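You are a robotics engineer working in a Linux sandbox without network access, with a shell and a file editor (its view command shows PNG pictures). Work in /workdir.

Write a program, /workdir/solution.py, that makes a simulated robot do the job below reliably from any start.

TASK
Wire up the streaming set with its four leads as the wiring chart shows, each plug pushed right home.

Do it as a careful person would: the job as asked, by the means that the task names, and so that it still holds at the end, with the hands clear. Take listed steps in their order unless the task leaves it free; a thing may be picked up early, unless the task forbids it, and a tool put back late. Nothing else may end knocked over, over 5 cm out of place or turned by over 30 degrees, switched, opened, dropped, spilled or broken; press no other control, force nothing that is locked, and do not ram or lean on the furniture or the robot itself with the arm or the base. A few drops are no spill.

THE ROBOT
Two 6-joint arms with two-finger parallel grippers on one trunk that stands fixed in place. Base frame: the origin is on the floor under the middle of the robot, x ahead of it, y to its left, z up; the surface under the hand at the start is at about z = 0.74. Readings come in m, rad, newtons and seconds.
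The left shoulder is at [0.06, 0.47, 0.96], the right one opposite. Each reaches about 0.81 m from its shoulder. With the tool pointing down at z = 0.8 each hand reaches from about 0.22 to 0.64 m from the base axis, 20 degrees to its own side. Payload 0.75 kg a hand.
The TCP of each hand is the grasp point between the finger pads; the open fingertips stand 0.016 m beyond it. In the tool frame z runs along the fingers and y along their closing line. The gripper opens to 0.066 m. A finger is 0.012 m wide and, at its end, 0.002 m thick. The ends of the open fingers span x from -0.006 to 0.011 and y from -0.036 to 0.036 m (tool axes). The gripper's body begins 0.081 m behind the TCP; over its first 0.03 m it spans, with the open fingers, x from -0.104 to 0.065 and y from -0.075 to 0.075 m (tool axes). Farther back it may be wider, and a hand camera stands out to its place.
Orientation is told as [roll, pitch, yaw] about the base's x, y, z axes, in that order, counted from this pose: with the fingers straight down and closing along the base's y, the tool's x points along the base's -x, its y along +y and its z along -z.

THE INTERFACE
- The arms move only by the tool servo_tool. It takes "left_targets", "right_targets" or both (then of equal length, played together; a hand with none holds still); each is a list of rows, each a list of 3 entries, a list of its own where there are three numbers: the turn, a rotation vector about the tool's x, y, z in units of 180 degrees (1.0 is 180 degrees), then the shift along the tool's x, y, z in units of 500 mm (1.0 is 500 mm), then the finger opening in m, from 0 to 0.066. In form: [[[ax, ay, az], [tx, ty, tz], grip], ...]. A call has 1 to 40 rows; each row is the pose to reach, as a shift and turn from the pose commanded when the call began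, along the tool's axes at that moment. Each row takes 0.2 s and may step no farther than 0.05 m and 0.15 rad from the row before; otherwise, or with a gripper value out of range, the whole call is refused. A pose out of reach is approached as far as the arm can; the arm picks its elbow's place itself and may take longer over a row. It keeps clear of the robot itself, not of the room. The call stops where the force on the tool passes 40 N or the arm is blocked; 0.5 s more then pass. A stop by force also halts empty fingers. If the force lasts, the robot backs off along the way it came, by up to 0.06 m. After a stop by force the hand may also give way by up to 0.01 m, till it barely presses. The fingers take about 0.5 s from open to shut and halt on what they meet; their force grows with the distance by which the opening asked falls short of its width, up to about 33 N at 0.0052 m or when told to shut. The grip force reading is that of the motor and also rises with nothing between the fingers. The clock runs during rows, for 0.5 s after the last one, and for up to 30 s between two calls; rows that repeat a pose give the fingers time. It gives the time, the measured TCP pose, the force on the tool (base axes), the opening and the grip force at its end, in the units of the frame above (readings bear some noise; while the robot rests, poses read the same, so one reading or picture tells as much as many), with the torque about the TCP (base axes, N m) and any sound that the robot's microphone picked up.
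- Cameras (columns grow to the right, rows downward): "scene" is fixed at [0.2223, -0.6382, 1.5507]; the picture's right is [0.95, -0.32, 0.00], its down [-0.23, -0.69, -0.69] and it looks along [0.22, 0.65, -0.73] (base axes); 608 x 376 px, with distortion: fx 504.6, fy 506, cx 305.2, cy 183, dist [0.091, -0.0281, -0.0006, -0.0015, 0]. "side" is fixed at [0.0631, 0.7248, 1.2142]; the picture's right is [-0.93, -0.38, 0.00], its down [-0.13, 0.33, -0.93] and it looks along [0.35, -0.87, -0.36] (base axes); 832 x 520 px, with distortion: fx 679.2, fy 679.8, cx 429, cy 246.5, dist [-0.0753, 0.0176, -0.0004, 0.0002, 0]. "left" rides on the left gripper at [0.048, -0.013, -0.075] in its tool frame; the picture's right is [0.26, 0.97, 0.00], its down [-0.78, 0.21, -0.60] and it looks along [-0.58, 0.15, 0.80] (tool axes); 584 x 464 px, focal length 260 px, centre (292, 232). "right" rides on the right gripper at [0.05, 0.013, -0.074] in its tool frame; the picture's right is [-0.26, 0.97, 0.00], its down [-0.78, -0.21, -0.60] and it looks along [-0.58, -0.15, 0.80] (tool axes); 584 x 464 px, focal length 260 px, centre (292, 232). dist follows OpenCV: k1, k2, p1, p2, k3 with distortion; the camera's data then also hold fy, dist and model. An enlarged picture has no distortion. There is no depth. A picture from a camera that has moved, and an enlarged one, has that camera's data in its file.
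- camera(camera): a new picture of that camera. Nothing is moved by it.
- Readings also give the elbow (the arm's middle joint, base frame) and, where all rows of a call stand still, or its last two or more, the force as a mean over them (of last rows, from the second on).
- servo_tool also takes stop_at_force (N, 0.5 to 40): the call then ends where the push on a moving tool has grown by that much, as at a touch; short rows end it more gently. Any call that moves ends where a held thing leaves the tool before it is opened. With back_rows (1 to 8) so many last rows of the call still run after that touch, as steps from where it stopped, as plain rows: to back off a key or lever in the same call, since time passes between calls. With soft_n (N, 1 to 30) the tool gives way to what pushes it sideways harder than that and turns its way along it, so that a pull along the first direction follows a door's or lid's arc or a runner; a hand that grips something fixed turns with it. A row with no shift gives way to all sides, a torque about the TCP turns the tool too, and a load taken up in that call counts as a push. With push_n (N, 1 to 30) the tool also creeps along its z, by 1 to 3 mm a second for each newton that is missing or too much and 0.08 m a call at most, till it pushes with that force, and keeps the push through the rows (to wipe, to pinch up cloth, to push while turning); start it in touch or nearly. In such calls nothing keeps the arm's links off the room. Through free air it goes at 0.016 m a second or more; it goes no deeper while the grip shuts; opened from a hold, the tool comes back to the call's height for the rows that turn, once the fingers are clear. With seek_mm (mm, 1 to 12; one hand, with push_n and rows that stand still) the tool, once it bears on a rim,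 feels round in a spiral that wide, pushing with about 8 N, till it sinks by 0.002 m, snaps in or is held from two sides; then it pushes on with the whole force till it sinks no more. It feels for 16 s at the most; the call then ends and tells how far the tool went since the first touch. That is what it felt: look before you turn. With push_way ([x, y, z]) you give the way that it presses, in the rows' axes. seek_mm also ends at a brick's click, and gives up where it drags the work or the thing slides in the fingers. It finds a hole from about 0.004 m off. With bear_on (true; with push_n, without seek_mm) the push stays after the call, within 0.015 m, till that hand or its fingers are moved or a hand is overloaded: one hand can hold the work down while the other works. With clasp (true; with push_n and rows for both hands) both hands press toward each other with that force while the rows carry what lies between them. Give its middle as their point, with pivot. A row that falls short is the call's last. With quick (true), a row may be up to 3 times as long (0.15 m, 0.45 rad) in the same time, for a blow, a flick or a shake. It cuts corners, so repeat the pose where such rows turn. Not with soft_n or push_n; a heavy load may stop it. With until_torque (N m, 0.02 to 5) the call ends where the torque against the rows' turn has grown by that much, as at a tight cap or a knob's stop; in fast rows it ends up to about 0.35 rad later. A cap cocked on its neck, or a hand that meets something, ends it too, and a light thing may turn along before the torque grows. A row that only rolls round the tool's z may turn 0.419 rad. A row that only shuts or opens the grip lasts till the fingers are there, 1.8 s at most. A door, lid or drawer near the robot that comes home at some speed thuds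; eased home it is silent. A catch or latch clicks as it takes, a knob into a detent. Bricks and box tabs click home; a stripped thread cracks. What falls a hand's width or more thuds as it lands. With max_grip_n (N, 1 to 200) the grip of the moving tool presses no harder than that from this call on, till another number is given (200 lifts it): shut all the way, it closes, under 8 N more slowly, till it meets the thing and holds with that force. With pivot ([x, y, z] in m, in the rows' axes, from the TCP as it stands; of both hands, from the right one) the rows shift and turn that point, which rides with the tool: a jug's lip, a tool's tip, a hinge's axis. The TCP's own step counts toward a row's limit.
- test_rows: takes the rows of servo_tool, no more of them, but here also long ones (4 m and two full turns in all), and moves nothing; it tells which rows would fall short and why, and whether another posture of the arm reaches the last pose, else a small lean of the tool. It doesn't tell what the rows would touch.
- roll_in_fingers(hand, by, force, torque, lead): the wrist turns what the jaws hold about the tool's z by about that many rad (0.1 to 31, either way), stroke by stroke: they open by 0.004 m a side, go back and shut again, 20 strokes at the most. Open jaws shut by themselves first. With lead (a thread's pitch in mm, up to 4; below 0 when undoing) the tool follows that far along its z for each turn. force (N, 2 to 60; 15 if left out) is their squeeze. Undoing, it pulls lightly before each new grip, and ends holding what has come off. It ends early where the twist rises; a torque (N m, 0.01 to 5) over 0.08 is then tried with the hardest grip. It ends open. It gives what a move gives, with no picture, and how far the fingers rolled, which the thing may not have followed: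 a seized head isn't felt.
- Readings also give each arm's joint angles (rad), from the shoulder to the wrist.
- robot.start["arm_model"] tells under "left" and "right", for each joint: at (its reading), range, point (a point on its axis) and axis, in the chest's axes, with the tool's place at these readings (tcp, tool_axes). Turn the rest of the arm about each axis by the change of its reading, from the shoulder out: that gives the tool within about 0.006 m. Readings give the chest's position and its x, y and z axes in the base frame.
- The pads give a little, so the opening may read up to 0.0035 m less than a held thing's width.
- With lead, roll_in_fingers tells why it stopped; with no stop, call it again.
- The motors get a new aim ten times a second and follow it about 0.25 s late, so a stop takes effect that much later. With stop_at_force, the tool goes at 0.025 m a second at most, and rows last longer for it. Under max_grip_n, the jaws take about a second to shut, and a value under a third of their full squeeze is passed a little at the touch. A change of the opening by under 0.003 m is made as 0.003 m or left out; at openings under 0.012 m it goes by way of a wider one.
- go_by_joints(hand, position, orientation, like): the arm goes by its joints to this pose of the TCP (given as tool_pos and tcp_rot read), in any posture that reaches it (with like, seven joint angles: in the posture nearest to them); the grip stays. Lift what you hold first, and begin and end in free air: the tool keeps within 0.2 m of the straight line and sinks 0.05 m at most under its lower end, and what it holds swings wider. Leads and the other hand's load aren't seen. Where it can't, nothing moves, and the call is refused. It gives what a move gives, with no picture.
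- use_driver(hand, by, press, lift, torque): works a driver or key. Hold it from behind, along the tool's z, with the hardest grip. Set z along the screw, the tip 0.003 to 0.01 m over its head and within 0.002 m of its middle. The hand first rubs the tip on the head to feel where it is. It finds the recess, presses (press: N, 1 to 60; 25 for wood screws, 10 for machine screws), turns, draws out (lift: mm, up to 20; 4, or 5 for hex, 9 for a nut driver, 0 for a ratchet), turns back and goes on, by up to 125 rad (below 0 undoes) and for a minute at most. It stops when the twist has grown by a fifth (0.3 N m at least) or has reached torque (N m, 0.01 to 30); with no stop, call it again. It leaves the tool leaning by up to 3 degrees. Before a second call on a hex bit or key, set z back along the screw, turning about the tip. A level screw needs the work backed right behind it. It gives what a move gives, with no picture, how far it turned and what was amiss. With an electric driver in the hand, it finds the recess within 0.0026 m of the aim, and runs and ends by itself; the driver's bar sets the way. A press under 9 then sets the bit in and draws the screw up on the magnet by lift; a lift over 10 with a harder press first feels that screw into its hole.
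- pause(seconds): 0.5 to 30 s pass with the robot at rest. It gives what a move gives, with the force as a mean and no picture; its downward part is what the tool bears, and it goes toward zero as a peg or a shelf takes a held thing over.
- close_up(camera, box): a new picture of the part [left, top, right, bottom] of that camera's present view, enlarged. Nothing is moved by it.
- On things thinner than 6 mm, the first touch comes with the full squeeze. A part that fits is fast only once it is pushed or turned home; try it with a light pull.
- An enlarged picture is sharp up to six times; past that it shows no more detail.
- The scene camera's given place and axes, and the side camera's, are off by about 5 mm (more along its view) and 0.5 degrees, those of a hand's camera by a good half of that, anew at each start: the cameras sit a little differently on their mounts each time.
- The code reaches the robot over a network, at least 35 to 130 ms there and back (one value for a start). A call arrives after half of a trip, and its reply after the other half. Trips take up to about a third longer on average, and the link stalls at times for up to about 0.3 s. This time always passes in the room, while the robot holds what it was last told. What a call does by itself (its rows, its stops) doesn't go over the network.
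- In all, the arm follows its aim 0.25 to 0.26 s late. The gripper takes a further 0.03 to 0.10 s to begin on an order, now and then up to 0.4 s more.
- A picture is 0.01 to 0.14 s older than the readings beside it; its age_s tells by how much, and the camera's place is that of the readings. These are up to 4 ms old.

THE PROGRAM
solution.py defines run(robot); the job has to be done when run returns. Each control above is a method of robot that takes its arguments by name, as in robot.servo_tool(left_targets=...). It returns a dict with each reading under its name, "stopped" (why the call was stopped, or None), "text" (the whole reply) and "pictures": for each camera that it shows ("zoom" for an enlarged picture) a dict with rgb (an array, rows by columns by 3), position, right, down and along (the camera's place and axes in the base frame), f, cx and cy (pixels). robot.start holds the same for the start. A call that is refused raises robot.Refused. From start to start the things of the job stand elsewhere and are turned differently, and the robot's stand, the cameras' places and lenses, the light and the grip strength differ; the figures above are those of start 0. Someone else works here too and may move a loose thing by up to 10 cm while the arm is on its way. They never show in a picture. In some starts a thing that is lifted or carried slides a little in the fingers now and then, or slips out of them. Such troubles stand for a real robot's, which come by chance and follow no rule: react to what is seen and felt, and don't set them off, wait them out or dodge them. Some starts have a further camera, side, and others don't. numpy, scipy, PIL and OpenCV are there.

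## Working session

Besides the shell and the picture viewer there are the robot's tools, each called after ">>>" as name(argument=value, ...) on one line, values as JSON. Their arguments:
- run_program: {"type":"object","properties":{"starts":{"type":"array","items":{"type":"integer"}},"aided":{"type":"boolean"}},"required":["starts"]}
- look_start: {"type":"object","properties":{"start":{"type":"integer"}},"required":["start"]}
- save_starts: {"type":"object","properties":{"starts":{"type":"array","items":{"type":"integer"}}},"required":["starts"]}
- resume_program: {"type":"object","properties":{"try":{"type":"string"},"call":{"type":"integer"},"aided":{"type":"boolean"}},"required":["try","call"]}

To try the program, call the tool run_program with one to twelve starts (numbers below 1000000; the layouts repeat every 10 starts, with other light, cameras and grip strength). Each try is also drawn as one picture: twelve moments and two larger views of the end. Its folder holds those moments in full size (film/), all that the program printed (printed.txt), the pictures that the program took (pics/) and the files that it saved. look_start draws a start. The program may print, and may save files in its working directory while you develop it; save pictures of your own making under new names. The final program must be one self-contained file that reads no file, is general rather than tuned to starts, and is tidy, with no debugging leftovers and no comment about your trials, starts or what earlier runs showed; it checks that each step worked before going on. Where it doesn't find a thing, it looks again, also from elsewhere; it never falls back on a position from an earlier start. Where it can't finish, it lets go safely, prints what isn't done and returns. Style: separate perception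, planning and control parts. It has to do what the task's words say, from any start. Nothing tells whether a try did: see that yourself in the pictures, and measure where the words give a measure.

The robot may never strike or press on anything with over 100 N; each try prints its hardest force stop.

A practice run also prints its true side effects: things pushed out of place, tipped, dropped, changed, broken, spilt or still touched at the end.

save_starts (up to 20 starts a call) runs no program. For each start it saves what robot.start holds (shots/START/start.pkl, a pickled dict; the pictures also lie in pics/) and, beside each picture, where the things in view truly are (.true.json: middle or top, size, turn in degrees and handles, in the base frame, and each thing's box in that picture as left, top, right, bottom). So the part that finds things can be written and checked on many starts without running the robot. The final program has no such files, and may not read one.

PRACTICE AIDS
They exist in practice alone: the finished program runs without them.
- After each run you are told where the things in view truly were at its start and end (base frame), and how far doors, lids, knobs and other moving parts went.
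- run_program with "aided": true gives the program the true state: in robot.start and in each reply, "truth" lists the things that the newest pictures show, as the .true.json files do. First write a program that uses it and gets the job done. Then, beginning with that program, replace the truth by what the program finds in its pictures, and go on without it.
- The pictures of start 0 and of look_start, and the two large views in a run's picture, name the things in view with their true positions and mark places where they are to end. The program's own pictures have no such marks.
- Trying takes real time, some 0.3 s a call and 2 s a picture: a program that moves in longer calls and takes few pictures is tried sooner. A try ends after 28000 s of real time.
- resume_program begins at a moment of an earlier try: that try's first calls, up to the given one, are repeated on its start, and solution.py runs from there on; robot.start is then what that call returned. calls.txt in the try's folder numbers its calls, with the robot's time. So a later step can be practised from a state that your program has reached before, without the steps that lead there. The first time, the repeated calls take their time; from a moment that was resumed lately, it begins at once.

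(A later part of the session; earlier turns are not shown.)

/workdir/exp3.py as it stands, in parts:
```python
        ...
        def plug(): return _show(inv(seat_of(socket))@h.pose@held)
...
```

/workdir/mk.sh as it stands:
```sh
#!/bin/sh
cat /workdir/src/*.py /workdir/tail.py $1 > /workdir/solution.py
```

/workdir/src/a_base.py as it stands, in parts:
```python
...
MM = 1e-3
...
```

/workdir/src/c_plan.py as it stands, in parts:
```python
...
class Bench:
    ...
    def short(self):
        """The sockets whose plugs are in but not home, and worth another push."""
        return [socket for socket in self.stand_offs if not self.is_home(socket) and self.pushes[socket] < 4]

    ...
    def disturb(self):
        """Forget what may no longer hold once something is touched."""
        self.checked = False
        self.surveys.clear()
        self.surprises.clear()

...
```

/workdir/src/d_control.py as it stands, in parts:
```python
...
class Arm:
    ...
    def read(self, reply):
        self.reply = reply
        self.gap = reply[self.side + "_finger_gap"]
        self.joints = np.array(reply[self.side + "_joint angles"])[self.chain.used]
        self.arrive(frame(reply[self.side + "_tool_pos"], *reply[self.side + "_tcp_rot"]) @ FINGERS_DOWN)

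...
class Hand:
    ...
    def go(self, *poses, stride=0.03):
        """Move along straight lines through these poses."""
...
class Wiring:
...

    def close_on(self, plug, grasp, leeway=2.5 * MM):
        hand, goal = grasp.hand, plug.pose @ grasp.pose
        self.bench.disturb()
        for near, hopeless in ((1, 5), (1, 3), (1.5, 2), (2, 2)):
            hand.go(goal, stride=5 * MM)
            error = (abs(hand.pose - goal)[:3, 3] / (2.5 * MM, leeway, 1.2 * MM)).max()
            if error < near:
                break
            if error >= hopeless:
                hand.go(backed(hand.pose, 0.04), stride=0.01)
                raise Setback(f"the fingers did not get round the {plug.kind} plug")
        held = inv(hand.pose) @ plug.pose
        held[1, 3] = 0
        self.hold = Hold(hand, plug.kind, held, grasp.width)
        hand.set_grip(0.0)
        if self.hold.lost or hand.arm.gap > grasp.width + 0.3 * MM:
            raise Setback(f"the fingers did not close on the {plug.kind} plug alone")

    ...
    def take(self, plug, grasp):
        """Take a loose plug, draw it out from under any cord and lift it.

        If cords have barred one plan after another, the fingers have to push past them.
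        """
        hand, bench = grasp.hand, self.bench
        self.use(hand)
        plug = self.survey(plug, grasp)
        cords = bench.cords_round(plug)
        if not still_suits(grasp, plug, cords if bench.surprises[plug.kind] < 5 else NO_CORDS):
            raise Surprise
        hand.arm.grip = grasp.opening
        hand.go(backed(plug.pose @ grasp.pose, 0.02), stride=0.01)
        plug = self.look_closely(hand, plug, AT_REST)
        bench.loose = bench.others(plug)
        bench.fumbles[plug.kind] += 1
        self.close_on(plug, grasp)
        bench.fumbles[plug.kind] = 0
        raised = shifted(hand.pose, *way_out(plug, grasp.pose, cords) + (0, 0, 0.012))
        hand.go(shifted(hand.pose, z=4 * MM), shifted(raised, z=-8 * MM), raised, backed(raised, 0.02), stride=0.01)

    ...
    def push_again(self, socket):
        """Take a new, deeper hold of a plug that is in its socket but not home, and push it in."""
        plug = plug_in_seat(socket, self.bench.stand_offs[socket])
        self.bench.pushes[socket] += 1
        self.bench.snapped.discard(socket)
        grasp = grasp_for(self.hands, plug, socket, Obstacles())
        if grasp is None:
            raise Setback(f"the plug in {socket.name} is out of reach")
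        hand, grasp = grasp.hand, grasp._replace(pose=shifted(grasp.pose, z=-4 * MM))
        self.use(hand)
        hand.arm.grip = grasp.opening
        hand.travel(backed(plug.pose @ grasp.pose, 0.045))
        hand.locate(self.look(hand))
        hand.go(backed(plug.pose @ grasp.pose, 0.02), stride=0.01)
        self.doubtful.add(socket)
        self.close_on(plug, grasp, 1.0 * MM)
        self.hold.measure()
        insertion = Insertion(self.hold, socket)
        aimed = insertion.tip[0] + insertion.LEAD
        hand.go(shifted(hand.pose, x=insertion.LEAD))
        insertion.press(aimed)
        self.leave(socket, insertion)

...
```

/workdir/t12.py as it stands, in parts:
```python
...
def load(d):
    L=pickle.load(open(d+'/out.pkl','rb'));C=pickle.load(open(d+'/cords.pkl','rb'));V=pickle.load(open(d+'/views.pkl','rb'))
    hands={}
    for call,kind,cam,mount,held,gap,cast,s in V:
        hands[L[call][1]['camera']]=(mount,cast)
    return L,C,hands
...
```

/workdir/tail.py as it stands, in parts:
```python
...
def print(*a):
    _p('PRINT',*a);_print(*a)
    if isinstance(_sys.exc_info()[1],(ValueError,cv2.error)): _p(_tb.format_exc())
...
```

>>> run_program(starts=[142,143,144,149,112,121])

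```text
start 142: the program ran to its end; ended at 136 s after 94 calls; force stops 0; side effects: none; picture: runs/031_start142/film.png
truly, at the start (base frame, m): video lead middle [0.314, 0.286, 0.743]; video plug middle [0.436, 0.306, 0.745], turned -94.0 degrees; video plug middle [0.432, 0.25, 0.745], turned -94.0 degrees; network lead middle [0.294, 0.12, 0.743]; network plug middle [0.419, 0.113, 0.746], turned -106.0 degrees; network plug middle [0.404, 0.059, 0.746], turned -106.0 degrees; sound lead middle [0.269, -0.06, 0.743]; sound plug middle [0.39, -0.024, 0.745], turned -87.0 degrees; sound plug middle [0.394, -0.08, 0.745], turned -87.0 degrees; usb lead middle [0.269, -0.182, 0.743]; usb plug middle [0.385, -0.139, 0.745], turned -83.0 degrees; usb plug middle [0.392, -0.195, 0.745], turned -83.0 degrees; worn stick module middle [0.405, -0.34, 0.757], turned -90.0 degrees; new stick module middle [0.439, -0.47, 0.775], turned -89.0 degrees; gamepad faceplate middle [0.445, -0.49, 0.776], turned -90.0 degrees
truly, at the end (base frame, m): video lead middle [0.314, 0.286, 0.743]; video plug middle [0.436, 0.306, 0.745], turned -94.0 degrees; video plug middle [0.432, 0.25, 0.745], turned -94.0 degrees; network lead middle [0.294, 0.12, 0.743]; network plug middle [0.419, 0.113, 0.746], turned -106.0 degrees; network plug middle [0.404, 0.059, 0.746], turned -106.0 degrees; sound lead middle [0.269, -0.06, 0.743]; sound plug middle [0.39, -0.024, 0.745], turned -87.0 degrees; sound plug middle [0.394, -0.08, 0.745], turned -87.0 degrees; usb lead middle [0.269, -0.182, 0.743]; usb plug middle [0.385, -0.139, 0.745], turned -83.0 degrees; usb plug middle [0.392, -0.195, 0.745], turned -83.0 degrees; worn stick module middle [0.405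, -0.34, 0.757], turned -90.0 degrees; new stick module middle [0.439, -0.47, 0.775], turned -89.0 degrees; gamepad faceplate middle [0.445, -0.49, 0.776], turned -90.0 degrees; portable drive middle [0.455, 0.415, 0.748], turned 5.0 degrees
truly, parts that move: brown postal box right front ear turns from 90 (shut) to 0 (open) degrees: -0 at the start, -0 to -0 on the way, -0 at the end; brown postal box right side turns from 90 (shut) to 0 (open) degrees: 0 at the start, 0 to 0 on the way, 0 at the end

start 143: the program ran to its end; ended at 187 s after 131 calls; force stops 0; side effects: none; picture: runs/031_start143/film.png
truly, at the start (base frame, m): video lead middle [0.285, 0.107, 0.743]; video plug middle [0.403, 0.141, 0.745], turned -87.0 degrees; video plug middle [0.406, 0.085, 0.745], turned -87.0 degrees; network lead middle [0.287, 0.008, 0.743]; network plug middle [0.408, 0.032, 0.746], turned -87.0 degrees; network plug middle [0.411, -0.022, 0.746], turned -96.0 degrees; sound lead middle [0.29, -0.088, 0.743]; sound plug middle [0.413, -0.074, 0.745], turned -94.0 degrees; sound plug middle [0.411, -0.13, 0.745], turned -98.0 degrees; usb lead middle [0.317, -0.221, 0.743]; usb plug middle [0.438, -0.246, 0.745], turned -115.0 degrees; usb plug middle [0.415, -0.297, 0.745], turned -115.0 degrees; game cartridge middle [0.325, 0.365, 0.748], turned -6.0 degrees; portable drive middle [0.455, 0.365, 0.748], turned 5.0 degrees; brown postal box right front ear middle [0.288, 0.469, 0.741], turned to -0.0 degrees (shut 90.0, open 0.0); brown postal box right side middle [0.378, 0.469, 0.741], turned to 0.0 degrees (shut 90.0, open 0.0)
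truly, at the end (base frame, m): video lead middle [0.285, 0.107, 0.743]; video plug middle [0.403, 0.141, 0.745], turned -87.0 degrees; video plug middle [0.406, 0.085, 0.745], turned -87.0 degrees; network lead middle [0.287, 0.008, 0.743]; network plug middle [0.408, 0.032, 0.746], turned -87.0 degrees; network plug middle [0.411, -0.022, 0.746], turned -96.0 degrees; sound lead middle [0.29, -0.088, 0.743]; sound plug middle [0.413, -0.074, 0.745], turned -94.0 degrees; sound plug middle [0.411, -0.13, 0.745], turned -98.0 degrees; usb lead middle [0.317, -0.221, 0.743]; usb plug middle [0.438, -0.246, 0.745], turned -115.0 degrees; usb plug middle [0.415, -0.297, 0.745], turned -115.0 degrees; worn stick module middle [0.405, -0.39, 0.757], turned -90.0 degrees; portable drive middle [0.455, 0.365, 0.748], turned 5.0 degrees; new stick module middle [0.439, -0.52, 0.775], turned -89.0 degrees; gamepad faceplate middle [0.445, -0.54, 0.776], turned -90.0 degrees
truly, parts that move: brown postal box right front ear turns from 90 (shut) to 0 (open) degrees: -0 at the start, -0 to -0 on the way, -0 at the end; brown postal box right side turns from 90 (shut) to 0 (open) degrees: 0 at the start, 0 to 0 on the way, 0 at the end

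start 144: the program ran to its end; ended at 152 s after 111 calls; force stops 0; side effects: none; picture: runs/031_start144/film.png
truly, at the start (base frame, m): video lead middle [0.281, 0.234, 0.743]; video plug middle [0.404, 0.222, 0.745], turned -109.0 degrees; video plug middle [0.386, 0.169, 0.745], turned -109.0 degrees; network lead middle [0.281, -0.017, 0.743]; network plug middle [0.402, 0.017, 0.746], turned -87.0 degrees; network plug middle [0.405, -0.039, 0.746], turned -87.0 degrees; sound lead middle [0.308, -0.094, 0.743]; sound plug middle [0.443, -0.076, 0.745], turned -92.0 degrees; sound plug middle [0.417, -0.118, 0.745], turned -82.0 degrees; usb lead middle [0.296, -0.154, 0.743]; usb plug middle [0.408, -0.169, 0.745], turned -115.0 degrees; usb plug middle [0.407, -0.223, 0.745], turned -111.0 degrees; game cartridge middle [0.325, 0.365, 0.748], turned -6.0 degrees; portable drive middle [0.455, 0.365, 0.748], turned 5.0 degrees; worn stick module middle [0.405, -0.39, 0.757], turned -90.0 degrees; brown postal box right side middle [0.378, 0.469, 0.741], turned to 0.0 degrees (shut 90.0, open 0.0)
truly, at the end (base frame, m): video lead middle [0.281, 0.234, 0.743]; video plug middle [0.404, 0.222, 0.745], turned -109.0 degrees; video plug middle [0.386, 0.169, 0.745], turned -109.0 degrees; network lead middle [0.281, -0.017, 0.743]; network plug middle [0.402, 0.017, 0.746], turned -87.0 degrees; network plug middle [0.405, -0.039, 0.746], turned -87.0 degrees; sound lead middle [0.308, -0.094, 0.743]; sound plug middle [0.443, -0.076, 0.745], turned -92.0 degrees; sound plug middle [0.417, -0.118, 0.745], turned -82.0 degrees; usb lead middle [0.296, -0.154, 0.743]; usb plug middle [0.408, -0.169, 0.745], turned -115.0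 degrees; usb plug middle [0.407, -0.223, 0.745], turned -111.0 degrees; worn stick module middle [0.405, -0.39, 0.757], turned -90.0 degrees; portable drive middle [0.455, 0.365, 0.748], turned 5.0 degrees; gamepad faceplate middle [0.445, -0.54, 0.776], turned -90.0 degrees; game cartridge middle [0.325, 0.365, 0.748], turned -6.0 degrees
truly, parts that move: brown postal box right side turns from 90 (shut) to 0 (open) degrees: 0 at the start, 0 to 0 on the way, 0 at the end; brown postal box right back ear turns from 90 (shut) to 0 (open) degrees: 0 at the start, 0 to 0 on the way, 0 at the end

start 149: the program ran to its end; ended at 140 s after 101 calls; force stops 0; side effects: none; picture: runs/031_start149/film.png
truly, at the start (base frame, m): video lead middle [0.32, 0.106, 0.744]; video plug middle [0.441, 0.159, 0.745], turned -75.0 degrees; video plug middle [0.432, 0.108, 0.745], turned -70.0 degrees; network lead middle [0.3, 0.04, 0.744]; network plug middle [0.42, 0.046, 0.746], turned -101.0 degrees; network plug middle [0.421, 0.003, 0.746], turned -96.0 degrees; sound lead middle [0.291, -0.067, 0.743]; sound plug middle [0.417, -0.06, 0.745], turned -100.0 degrees; sound plug middle [0.408, -0.116, 0.745], turned -100.0 degrees; usb lead middle [0.311, -0.223, 0.743]; usb plug middle [0.431, -0.253, 0.745], turned -117.0 degrees; usb plug middle [0.405, -0.303, 0.745], turned -117.0 degrees; worn stick module middle [0.405, -0.39, 0.757], turned -90.0 degrees; game cartridge middle [0.325, 0.365, 0.748], turned -6.0 degrees; new stick module middle [0.439, -0.52, 0.775], turned -89.0 degrees; gamepad faceplate middle [0.445, -0.54, 0.776], turned -90.0 degrees
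truly, at the end (base frame, m): video lead middle [0.32, 0.106, 0.744]; video plug middle [0.441, 0.159, 0.745], turned -75.0 degrees; video plug middle [0.432, 0.108, 0.745], turned -70.0 degrees; network lead middle [0.3, 0.04, 0.744]; network plug middle [0.42, 0.046, 0.746], turned -101.0 degrees; network plug middle [0.421, 0.003, 0.746], turned -96.0 degrees; sound lead middle [0.291, -0.067, 0.743]; sound plug middle [0.417, -0.06, 0.745], turned -100.0 degrees; sound plug middle [0.408, -0.116, 0.745], turned -100.0 degrees; usb lead middle [0.311, -0.223, 0.743]; usb plug middle [0.431, -0.253, 0.745], turned -117.0 degrees; usb plug middle [0.405, -0.303, 0.745], turned -117.0 degrees; worn stick module middle [0.405, -0.39, 0.757], turned -90.0 degrees; portable drive middle [0.455, 0.365, 0.748], turned 5.0 degrees; new stick module middle [0.439, -0.52, 0.775], turned -89.0 degrees; gamepad faceplate middle [0.445, -0.54, 0.776], turned -90.0 degrees
truly, parts that move: brown postal box right side turns from 90 (shut) to 0 (open) degrees: 0 at the start, 0 to 0 on the way, 0 at the end; brown postal box right back ear turns from 90 (shut) to 0 (open) degrees: 0 at the start, 0 to 0 on the way, 0 at the end

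start 112: the program ran to its end; ended at 132 s after 91 calls; force stops 0; side effects: none; picture: runs/031_start112/film.png
truly, at the start (base frame, m): video lead middle [0.314, 0.286, 0.743]; video plug middle [0.436, 0.305, 0.745], turned -94.0 degrees; video plug middle [0.432, 0.25, 0.745], turned -94.0 degrees; network lead middle [0.294, 0.12, 0.743]; network plug middle [0.419, 0.113, 0.746], turned -106.0 degrees; network plug middle [0.404, 0.059, 0.746], turned -106.0 degrees; sound lead middle [0.269, -0.06, 0.743]; sound plug middle [0.39, -0.024, 0.745], turned -87.0 degrees; sound plug middle [0.394, -0.08, 0.745], turned -87.0 degrees; usb lead middle [0.269, -0.182, 0.743]; usb plug middle [0.385, -0.14, 0.745], turned -83.0 degrees; usb plug middle [0.392, -0.195, 0.745], turned -83.0 degrees; worn stick module middle [0.405, -0.34, 0.757], turned -90.0 degrees; game cartridge middle [0.325, 0.415, 0.748], turned -6.0 degrees; portable drive middle [0.455, 0.415, 0.748], turned 5.0 degrees; new stick module middle [0.439, -0.47, 0.775], turned -89.0 degrees
truly, at the end (base frame, m): video lead middle [0.314, 0.286, 0.743]; video plug middle [0.436, 0.305, 0.745], turned -94.0 degrees; video plug middle [0.432, 0.25, 0.745], turned -94.0 degrees; network lead middle [0.294, 0.12, 0.743]; network plug middle [0.419, 0.113, 0.746], turned -106.0 degrees; network plug middle [0.404, 0.059, 0.746], turned -106.0 degrees; sound lead middle [0.269, -0.06, 0.743]; sound plug middle [0.39, -0.024, 0.745], turned -87.0 degrees; sound plug middle [0.394, -0.08, 0.745], turned -87.0 degrees; usb lead middle [0.269, -0.182, 0.743]; usb plug middle [0.385, -0.14, 0.745], turned -83.0 degrees; usb plug middle [0.392, -0.195, 0.745], turned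 -83.0 degrees; worn stick module middle [0.405, -0.34, 0.757], turned -90.0 degrees; new stick module middle [0.439, -0.47, 0.775], turned -89.0 degrees; gamepad faceplate middle [0.445, -0.49, 0.776], turned -90.0 degrees; portable drive middle [0.455, 0.415, 0.748], turned 5.0 degrees
truly, parts that move: brown postal box right front ear turns from 90 (shut) to 0 (open) degrees: -0 at the start, -0 to -0 on the way, -0 at the end; brown postal box right side turns from 90 (shut) to 0 (open) degrees: 0 at the start, 0 to 0 on the way, 0 at the end

start 121: the program ran to its end; ended at 169 s after 120 calls; force stops 0; side effects: none; picture: runs/031_start121/film.png
truly, at the start (base frame, m): video lead middle [0.27, 0.018, 0.743]; video plug middle [0.379, 0.077, 0.745], turned -75.0 degrees; video plug middle [0.394, 0.023, 0.745], turned -75.0 degrees; network lead middle [0.268, -0.067, 0.743]; network plug middle [0.387, -0.027, 0.746], turned -84.0 degrees; network plug middle [0.393, -0.083, 0.746], turned -84.0 degrees; sound lead middle [0.326, -0.29, 0.743]; sound plug middle [0.408, -0.194, 0.745], turned -53.0 degrees; sound plug middle [0.442, -0.239, 0.745], turned -53.0 degrees; usb lead middle [0.326, -0.406, 0.743]; usb plug middle [0.427, -0.336, 0.745], turned -68.0 degrees; usb plug middle [0.448, -0.388, 0.745], turned -68.0 degrees; worn stick module middle [0.405, -0.49, 0.757], turned -90.0 degrees; left lock ring middle [0.439, -0.62, 0.774], turned -90.0 degrees; new stick module middle [0.439, -0.62, 0.775], turned -89.0 degrees; game cartridge middle [0.325, 0.265, 0.748], turned -6.0 degrees
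truly, at the end (base frame, m): video lead middle [0.27, 0.018, 0.743]; video plug middle [0.379, 0.077, 0.745], turned -75.0 degrees; video plug middle [0.394, 0.023, 0.745], turned -75.0 degrees; network lead middle [0.268, -0.067, 0.743]; network plug middle [0.387, -0.027, 0.746], turned -84.0 degrees; network plug middle [0.393, -0.083, 0.746], turned -84.0 degrees; sound lead middle [0.326, -0.29, 0.743]; sound plug middle [0.408, -0.194, 0.745], turned -53.0 degrees; sound plug middle [0.442, -0.239, 0.745], turned -53.0 degrees; usb lead middle [0.326, -0.406, 0.743]; usb plug middle [0.427, -0.336, 0.745], turned -68.0 degrees; usb plug middle [0.448, -0.388, 0.745], turned -68.0 degrees; game cartridge middle [0.325, 0.265, 0.748], turned -6.0 degrees; brown postal box right front ear middle [0.288, 0.369, 0.741], turned to -0.0 degrees (shut 90.0, open 0.0); brown postal box right side middle [0.378, 0.369, 0.741], turned to 0.0 degrees (shut 90.0, open 0.0); portable drive middle [0.455, 0.265, 0.748], turned 5.0 degrees
truly, parts that move: brown postal box right side turns from 90 (shut) to 0 (open) degrees: 0 at the start, 0 to 0 on the way, 0 at the end; brown postal box right back ear turns from 90 (shut) to 0 (open) degrees: 0 at the start, 0 to 0 on the way, 0 at the end; brown postal box right front ear turns from 90 (shut) to 0 (open) degrees: -0 at the start, -0 to -0 on the way, -0 at the end
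```

```bash
cd /workdir; cat > t18.py <<'E'
import glob,pickle,numpy as np,collections,sys
D=collections.defaultdict(list);W=collections.defaultdict(list)
for f in sorted(glob.glob(f'runs/{sys.argv[1]}*/exp.pkl')):
    for n,v,E in pickle.load(open(f,'rb')): D[v].append(len(E));W[v].append(np.abs(E[1:]*1e3).max(initial=0))
for v in D: print(v,D[v],np.mean(D[v]).round(2),'worst',np.max(W[v]).round(1))
E
python t18.py 031
```

```text
0 [1, 1, 1, 1, 2, 2, 1, 1, 1, 3, 1, 1, 2, 8, 1, 4, 1, 1, 4, 1, 1, 1, 2, 2] 1.83 worst 2.8
1 [1, 1, 1, 2, 1, 8, 3, 8, 1, 1, 2, 1, 1, 1, 8, 8, 3, 4, 2, 1, 1, 1, 1, 1] 2.58 worst 8.4
2 [2, 3, 3, 3, 3, 8, 3, 8, 3, 3, 3, 3, 3, 5, 3, 2, 3, 2, 8, 3, 3, 4, 6, 6] 3.88 worst 5.8
3 [1, 1, 1, 1, 2, 1, 1, 2, 1, 1, 1, 1, 3, 6, 8, 1, 5, 2, 2, 2, 2, 1, 1, 1] 2.0 worst 4.1
```

```bash
cd /workdir; python - <<'E'
import glob,pickle,numpy as np
for f in sorted(glob.glob(f'runs/031*/exp.pkl')):
    for n,v,E in pickle.load(open(f,'rb')):
        if len(E)>=6: print(f[14:17],n,v,' '.join('(%.1f %.1f %.1f)'%tuple(e*1e3) for e in E))
E
```

```text
121 capture SOUND 1 (-0.2 1.4 -0.0) (1.4 1.1 -0.4) (1.7 1.4 -0.2) (0.7 -0.1 -1.7) (0.4 -0.4 -1.8) (-0.0 -1.1 -1.8) (-0.7 -1.9 -2.2) (-1.6 -2.7 -2.1)
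121 capture SOUND 2 (-1.9 0.3 6.6) (-1.1 1.2 1.3) (0.8 1.2 0.4) (1.5 1.5 0.7) (2.1 1.8 0.9) (0.8 -0.1 -1.7) (0.7 -0.6 -1.9) (0.1 -1.6 -2.2)
121 console NET 1 (0.4 2.8 0.7) (1.1 1.8 -1.3) (-1.5 -2.2 -8.4) (-2.4 -4.6 -6.5) (2.1 0.9 7.3) (2.8 2.6 5.6) (0.1 -1.3 -3.6) (-0.3 -2.5 -3.7)
121 console NET 2 (-1.4 0.3 4.4) (-1.0 1.2 1.5) (0.2 1.6 1.7) (1.9 2.0 2.0) (1.0 0.8 -1.5) (-0.9 -1.9 -5.5) (-1.5 -3.9 -5.8) (-0.1 -2.2 -0.4)
143 capture SOUND 0 (0.2 -1.1 0.7) (-1.1 1.9 -1.0) (1.5 -0.9 -1.3) (-0.6 1.8 -0.9) (0.5 -1.1 0.6) (0.9 0.3 2.4) (-0.8 -0.5 -1.5) (-1.5 -0.8 -1.8)
143 capture SOUND 3 (1.3 2.1 0.4) (0.9 -1.2 -3.1) (-0.3 -3.4 0.4) (-1.7 1.1 3.4) (-0.1 3.3 1.5) (1.7 0.7 -0.6)
143 capture USB 1 (0.1 2.2 -0.9) (1.8 1.5 -0.9) (1.6 1.3 -1.4) (-0.8 -2.2 -4.9) (-1.3 -2.9 -3.4) (-1.3 -3.4 -2.2) (2.0 0.1 3.6) (2.4 0.9 4.2)
143 capture USB 3 (0.0 1.4 -1.2) (1.1 1.7 -1.9) (-1.5 -2.2 -0.4) (-1.7 -2.5 1.0) (1.6 1.9 3.9) (2.4 1.3 0.1) (-0.1 0.3 -1.3) (-2.9 -2.4 -4.1)
143 console NET 1 (0.8 -1.2 -1.1) (1.2 -1.1 -1.1) (-0.4 1.1 -3.5) (-0.9 2.1 -3.6) (-1.1 2.6 -2.3) (1.5 -0.3 2.6) (1.9 -1.5 3.3) (2.5 -1.9 2.8)
144 capture USB 2 (-3.9 1.1 5.2) (-0.5 1.0 1.3) (0.1 1.0 1.3) (1.3 1.1 1.5) (1.5 1.3 1.0) (0.2 0.1 -1.3) (-0.9 -1.1 -2.8) (-0.9 -2.2 -3.0)
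149 capture USB 2 (-2.0 0.4 5.3) (-1.3 0.2 2.0) (0.9 0.6 1.6) (1.2 0.9 1.2) (2.0 1.8 1.4) (1.4 0.6 -0.2)
149 console NET 2 (-2.4 0.7 6.0) (-0.3 -0.7 1.4) (0.8 -1.1 1.3) (1.8 -0.8 1.4) (2.0 -1.0 1.3) (1.4 -0.3 0.2)
```

```bash
cd /workdir; cat > e.py <<'E'
def sub(f,a,b):
    s=open(f).read();assert s.count(a)==1,(f,a,s.count(a));open(f,'w').write(s.replace(a,b))
d='src/d_control.py';c='src/c_plan.py'
sub(d,'''    def close_on(self, plug, grasp, leeway=2.5 * MM):
        hand, goal = grasp.hand, plug.pose @ grasp.pose
        self.bench.disturb()
        for near, hopeless in ((1, 5), (1, 3), (1.5, 2), (2, 2)):
            hand.go(goal, stride=5 * MM)
            error = (abs(hand.pose - goal)[:3, 3] / (2.5 * MM, leeway, 1.2 * MM)).max()
            if error < near:
                break
            if error >= hopeless:
''','''    def close_on(self, plug, grasp, leeway):
        """Bring the fingers round a plug, to within about this leeway along x, y and z, and shut them."""
        hand, goal = grasp.hand, plug.pose @ grasp.pose
        self.bench.disturb()
        for near, blocked in ((1, 5), (1, 3), (1.5, 2), (2, 2)):
            hand.go(goal, stride=5 * MM)
            error = (hand.pose - goal)[:3, 3] / leeway
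            if abs(error).max() < near:
                break
            if error[2] > blocked or abs(error).max() > 2 * blocked + 1:
''')
sub(d,'self.close_on(plug, grasp)','self.close_on(plug, grasp, (2.5 * MM, 2.5 * MM, 1.2 * MM))')
sub(d,'self.close_on(plug, grasp, 1.0 * MM)','self.close_on(plug, grasp, (2.5 * MM, 1.0 * MM, 2.5 * MM))')
sub(c,'self.pushes[socket] < 4]','self.pushes[socket] < 6]')
E
python e.py; awk 'length>120{print FILENAME": "FNR}' src/*.py; ./mk.sh; python -c "import solution"; cat > ends.py <<'E'
import sys,glob,re
for r in sys.argv[1:]:
  for d in sorted(glob.glob(f'runs/{r}*')):
    t=open(d+'/notes.txt').read()
    last={}
    for m in re.finditer(r'STANDOFF (\w+ \w+) (\S+)',t.replace('np.float64(','').replace(')','')): last[m.group(1)]=m.group(2)
    print(d[5:],t.strip().split('\n')[-1],'max standoff',max(float(v) if v!='None' else 99 for v in last.values()),len(last))
E
```

```text
(no output)
```

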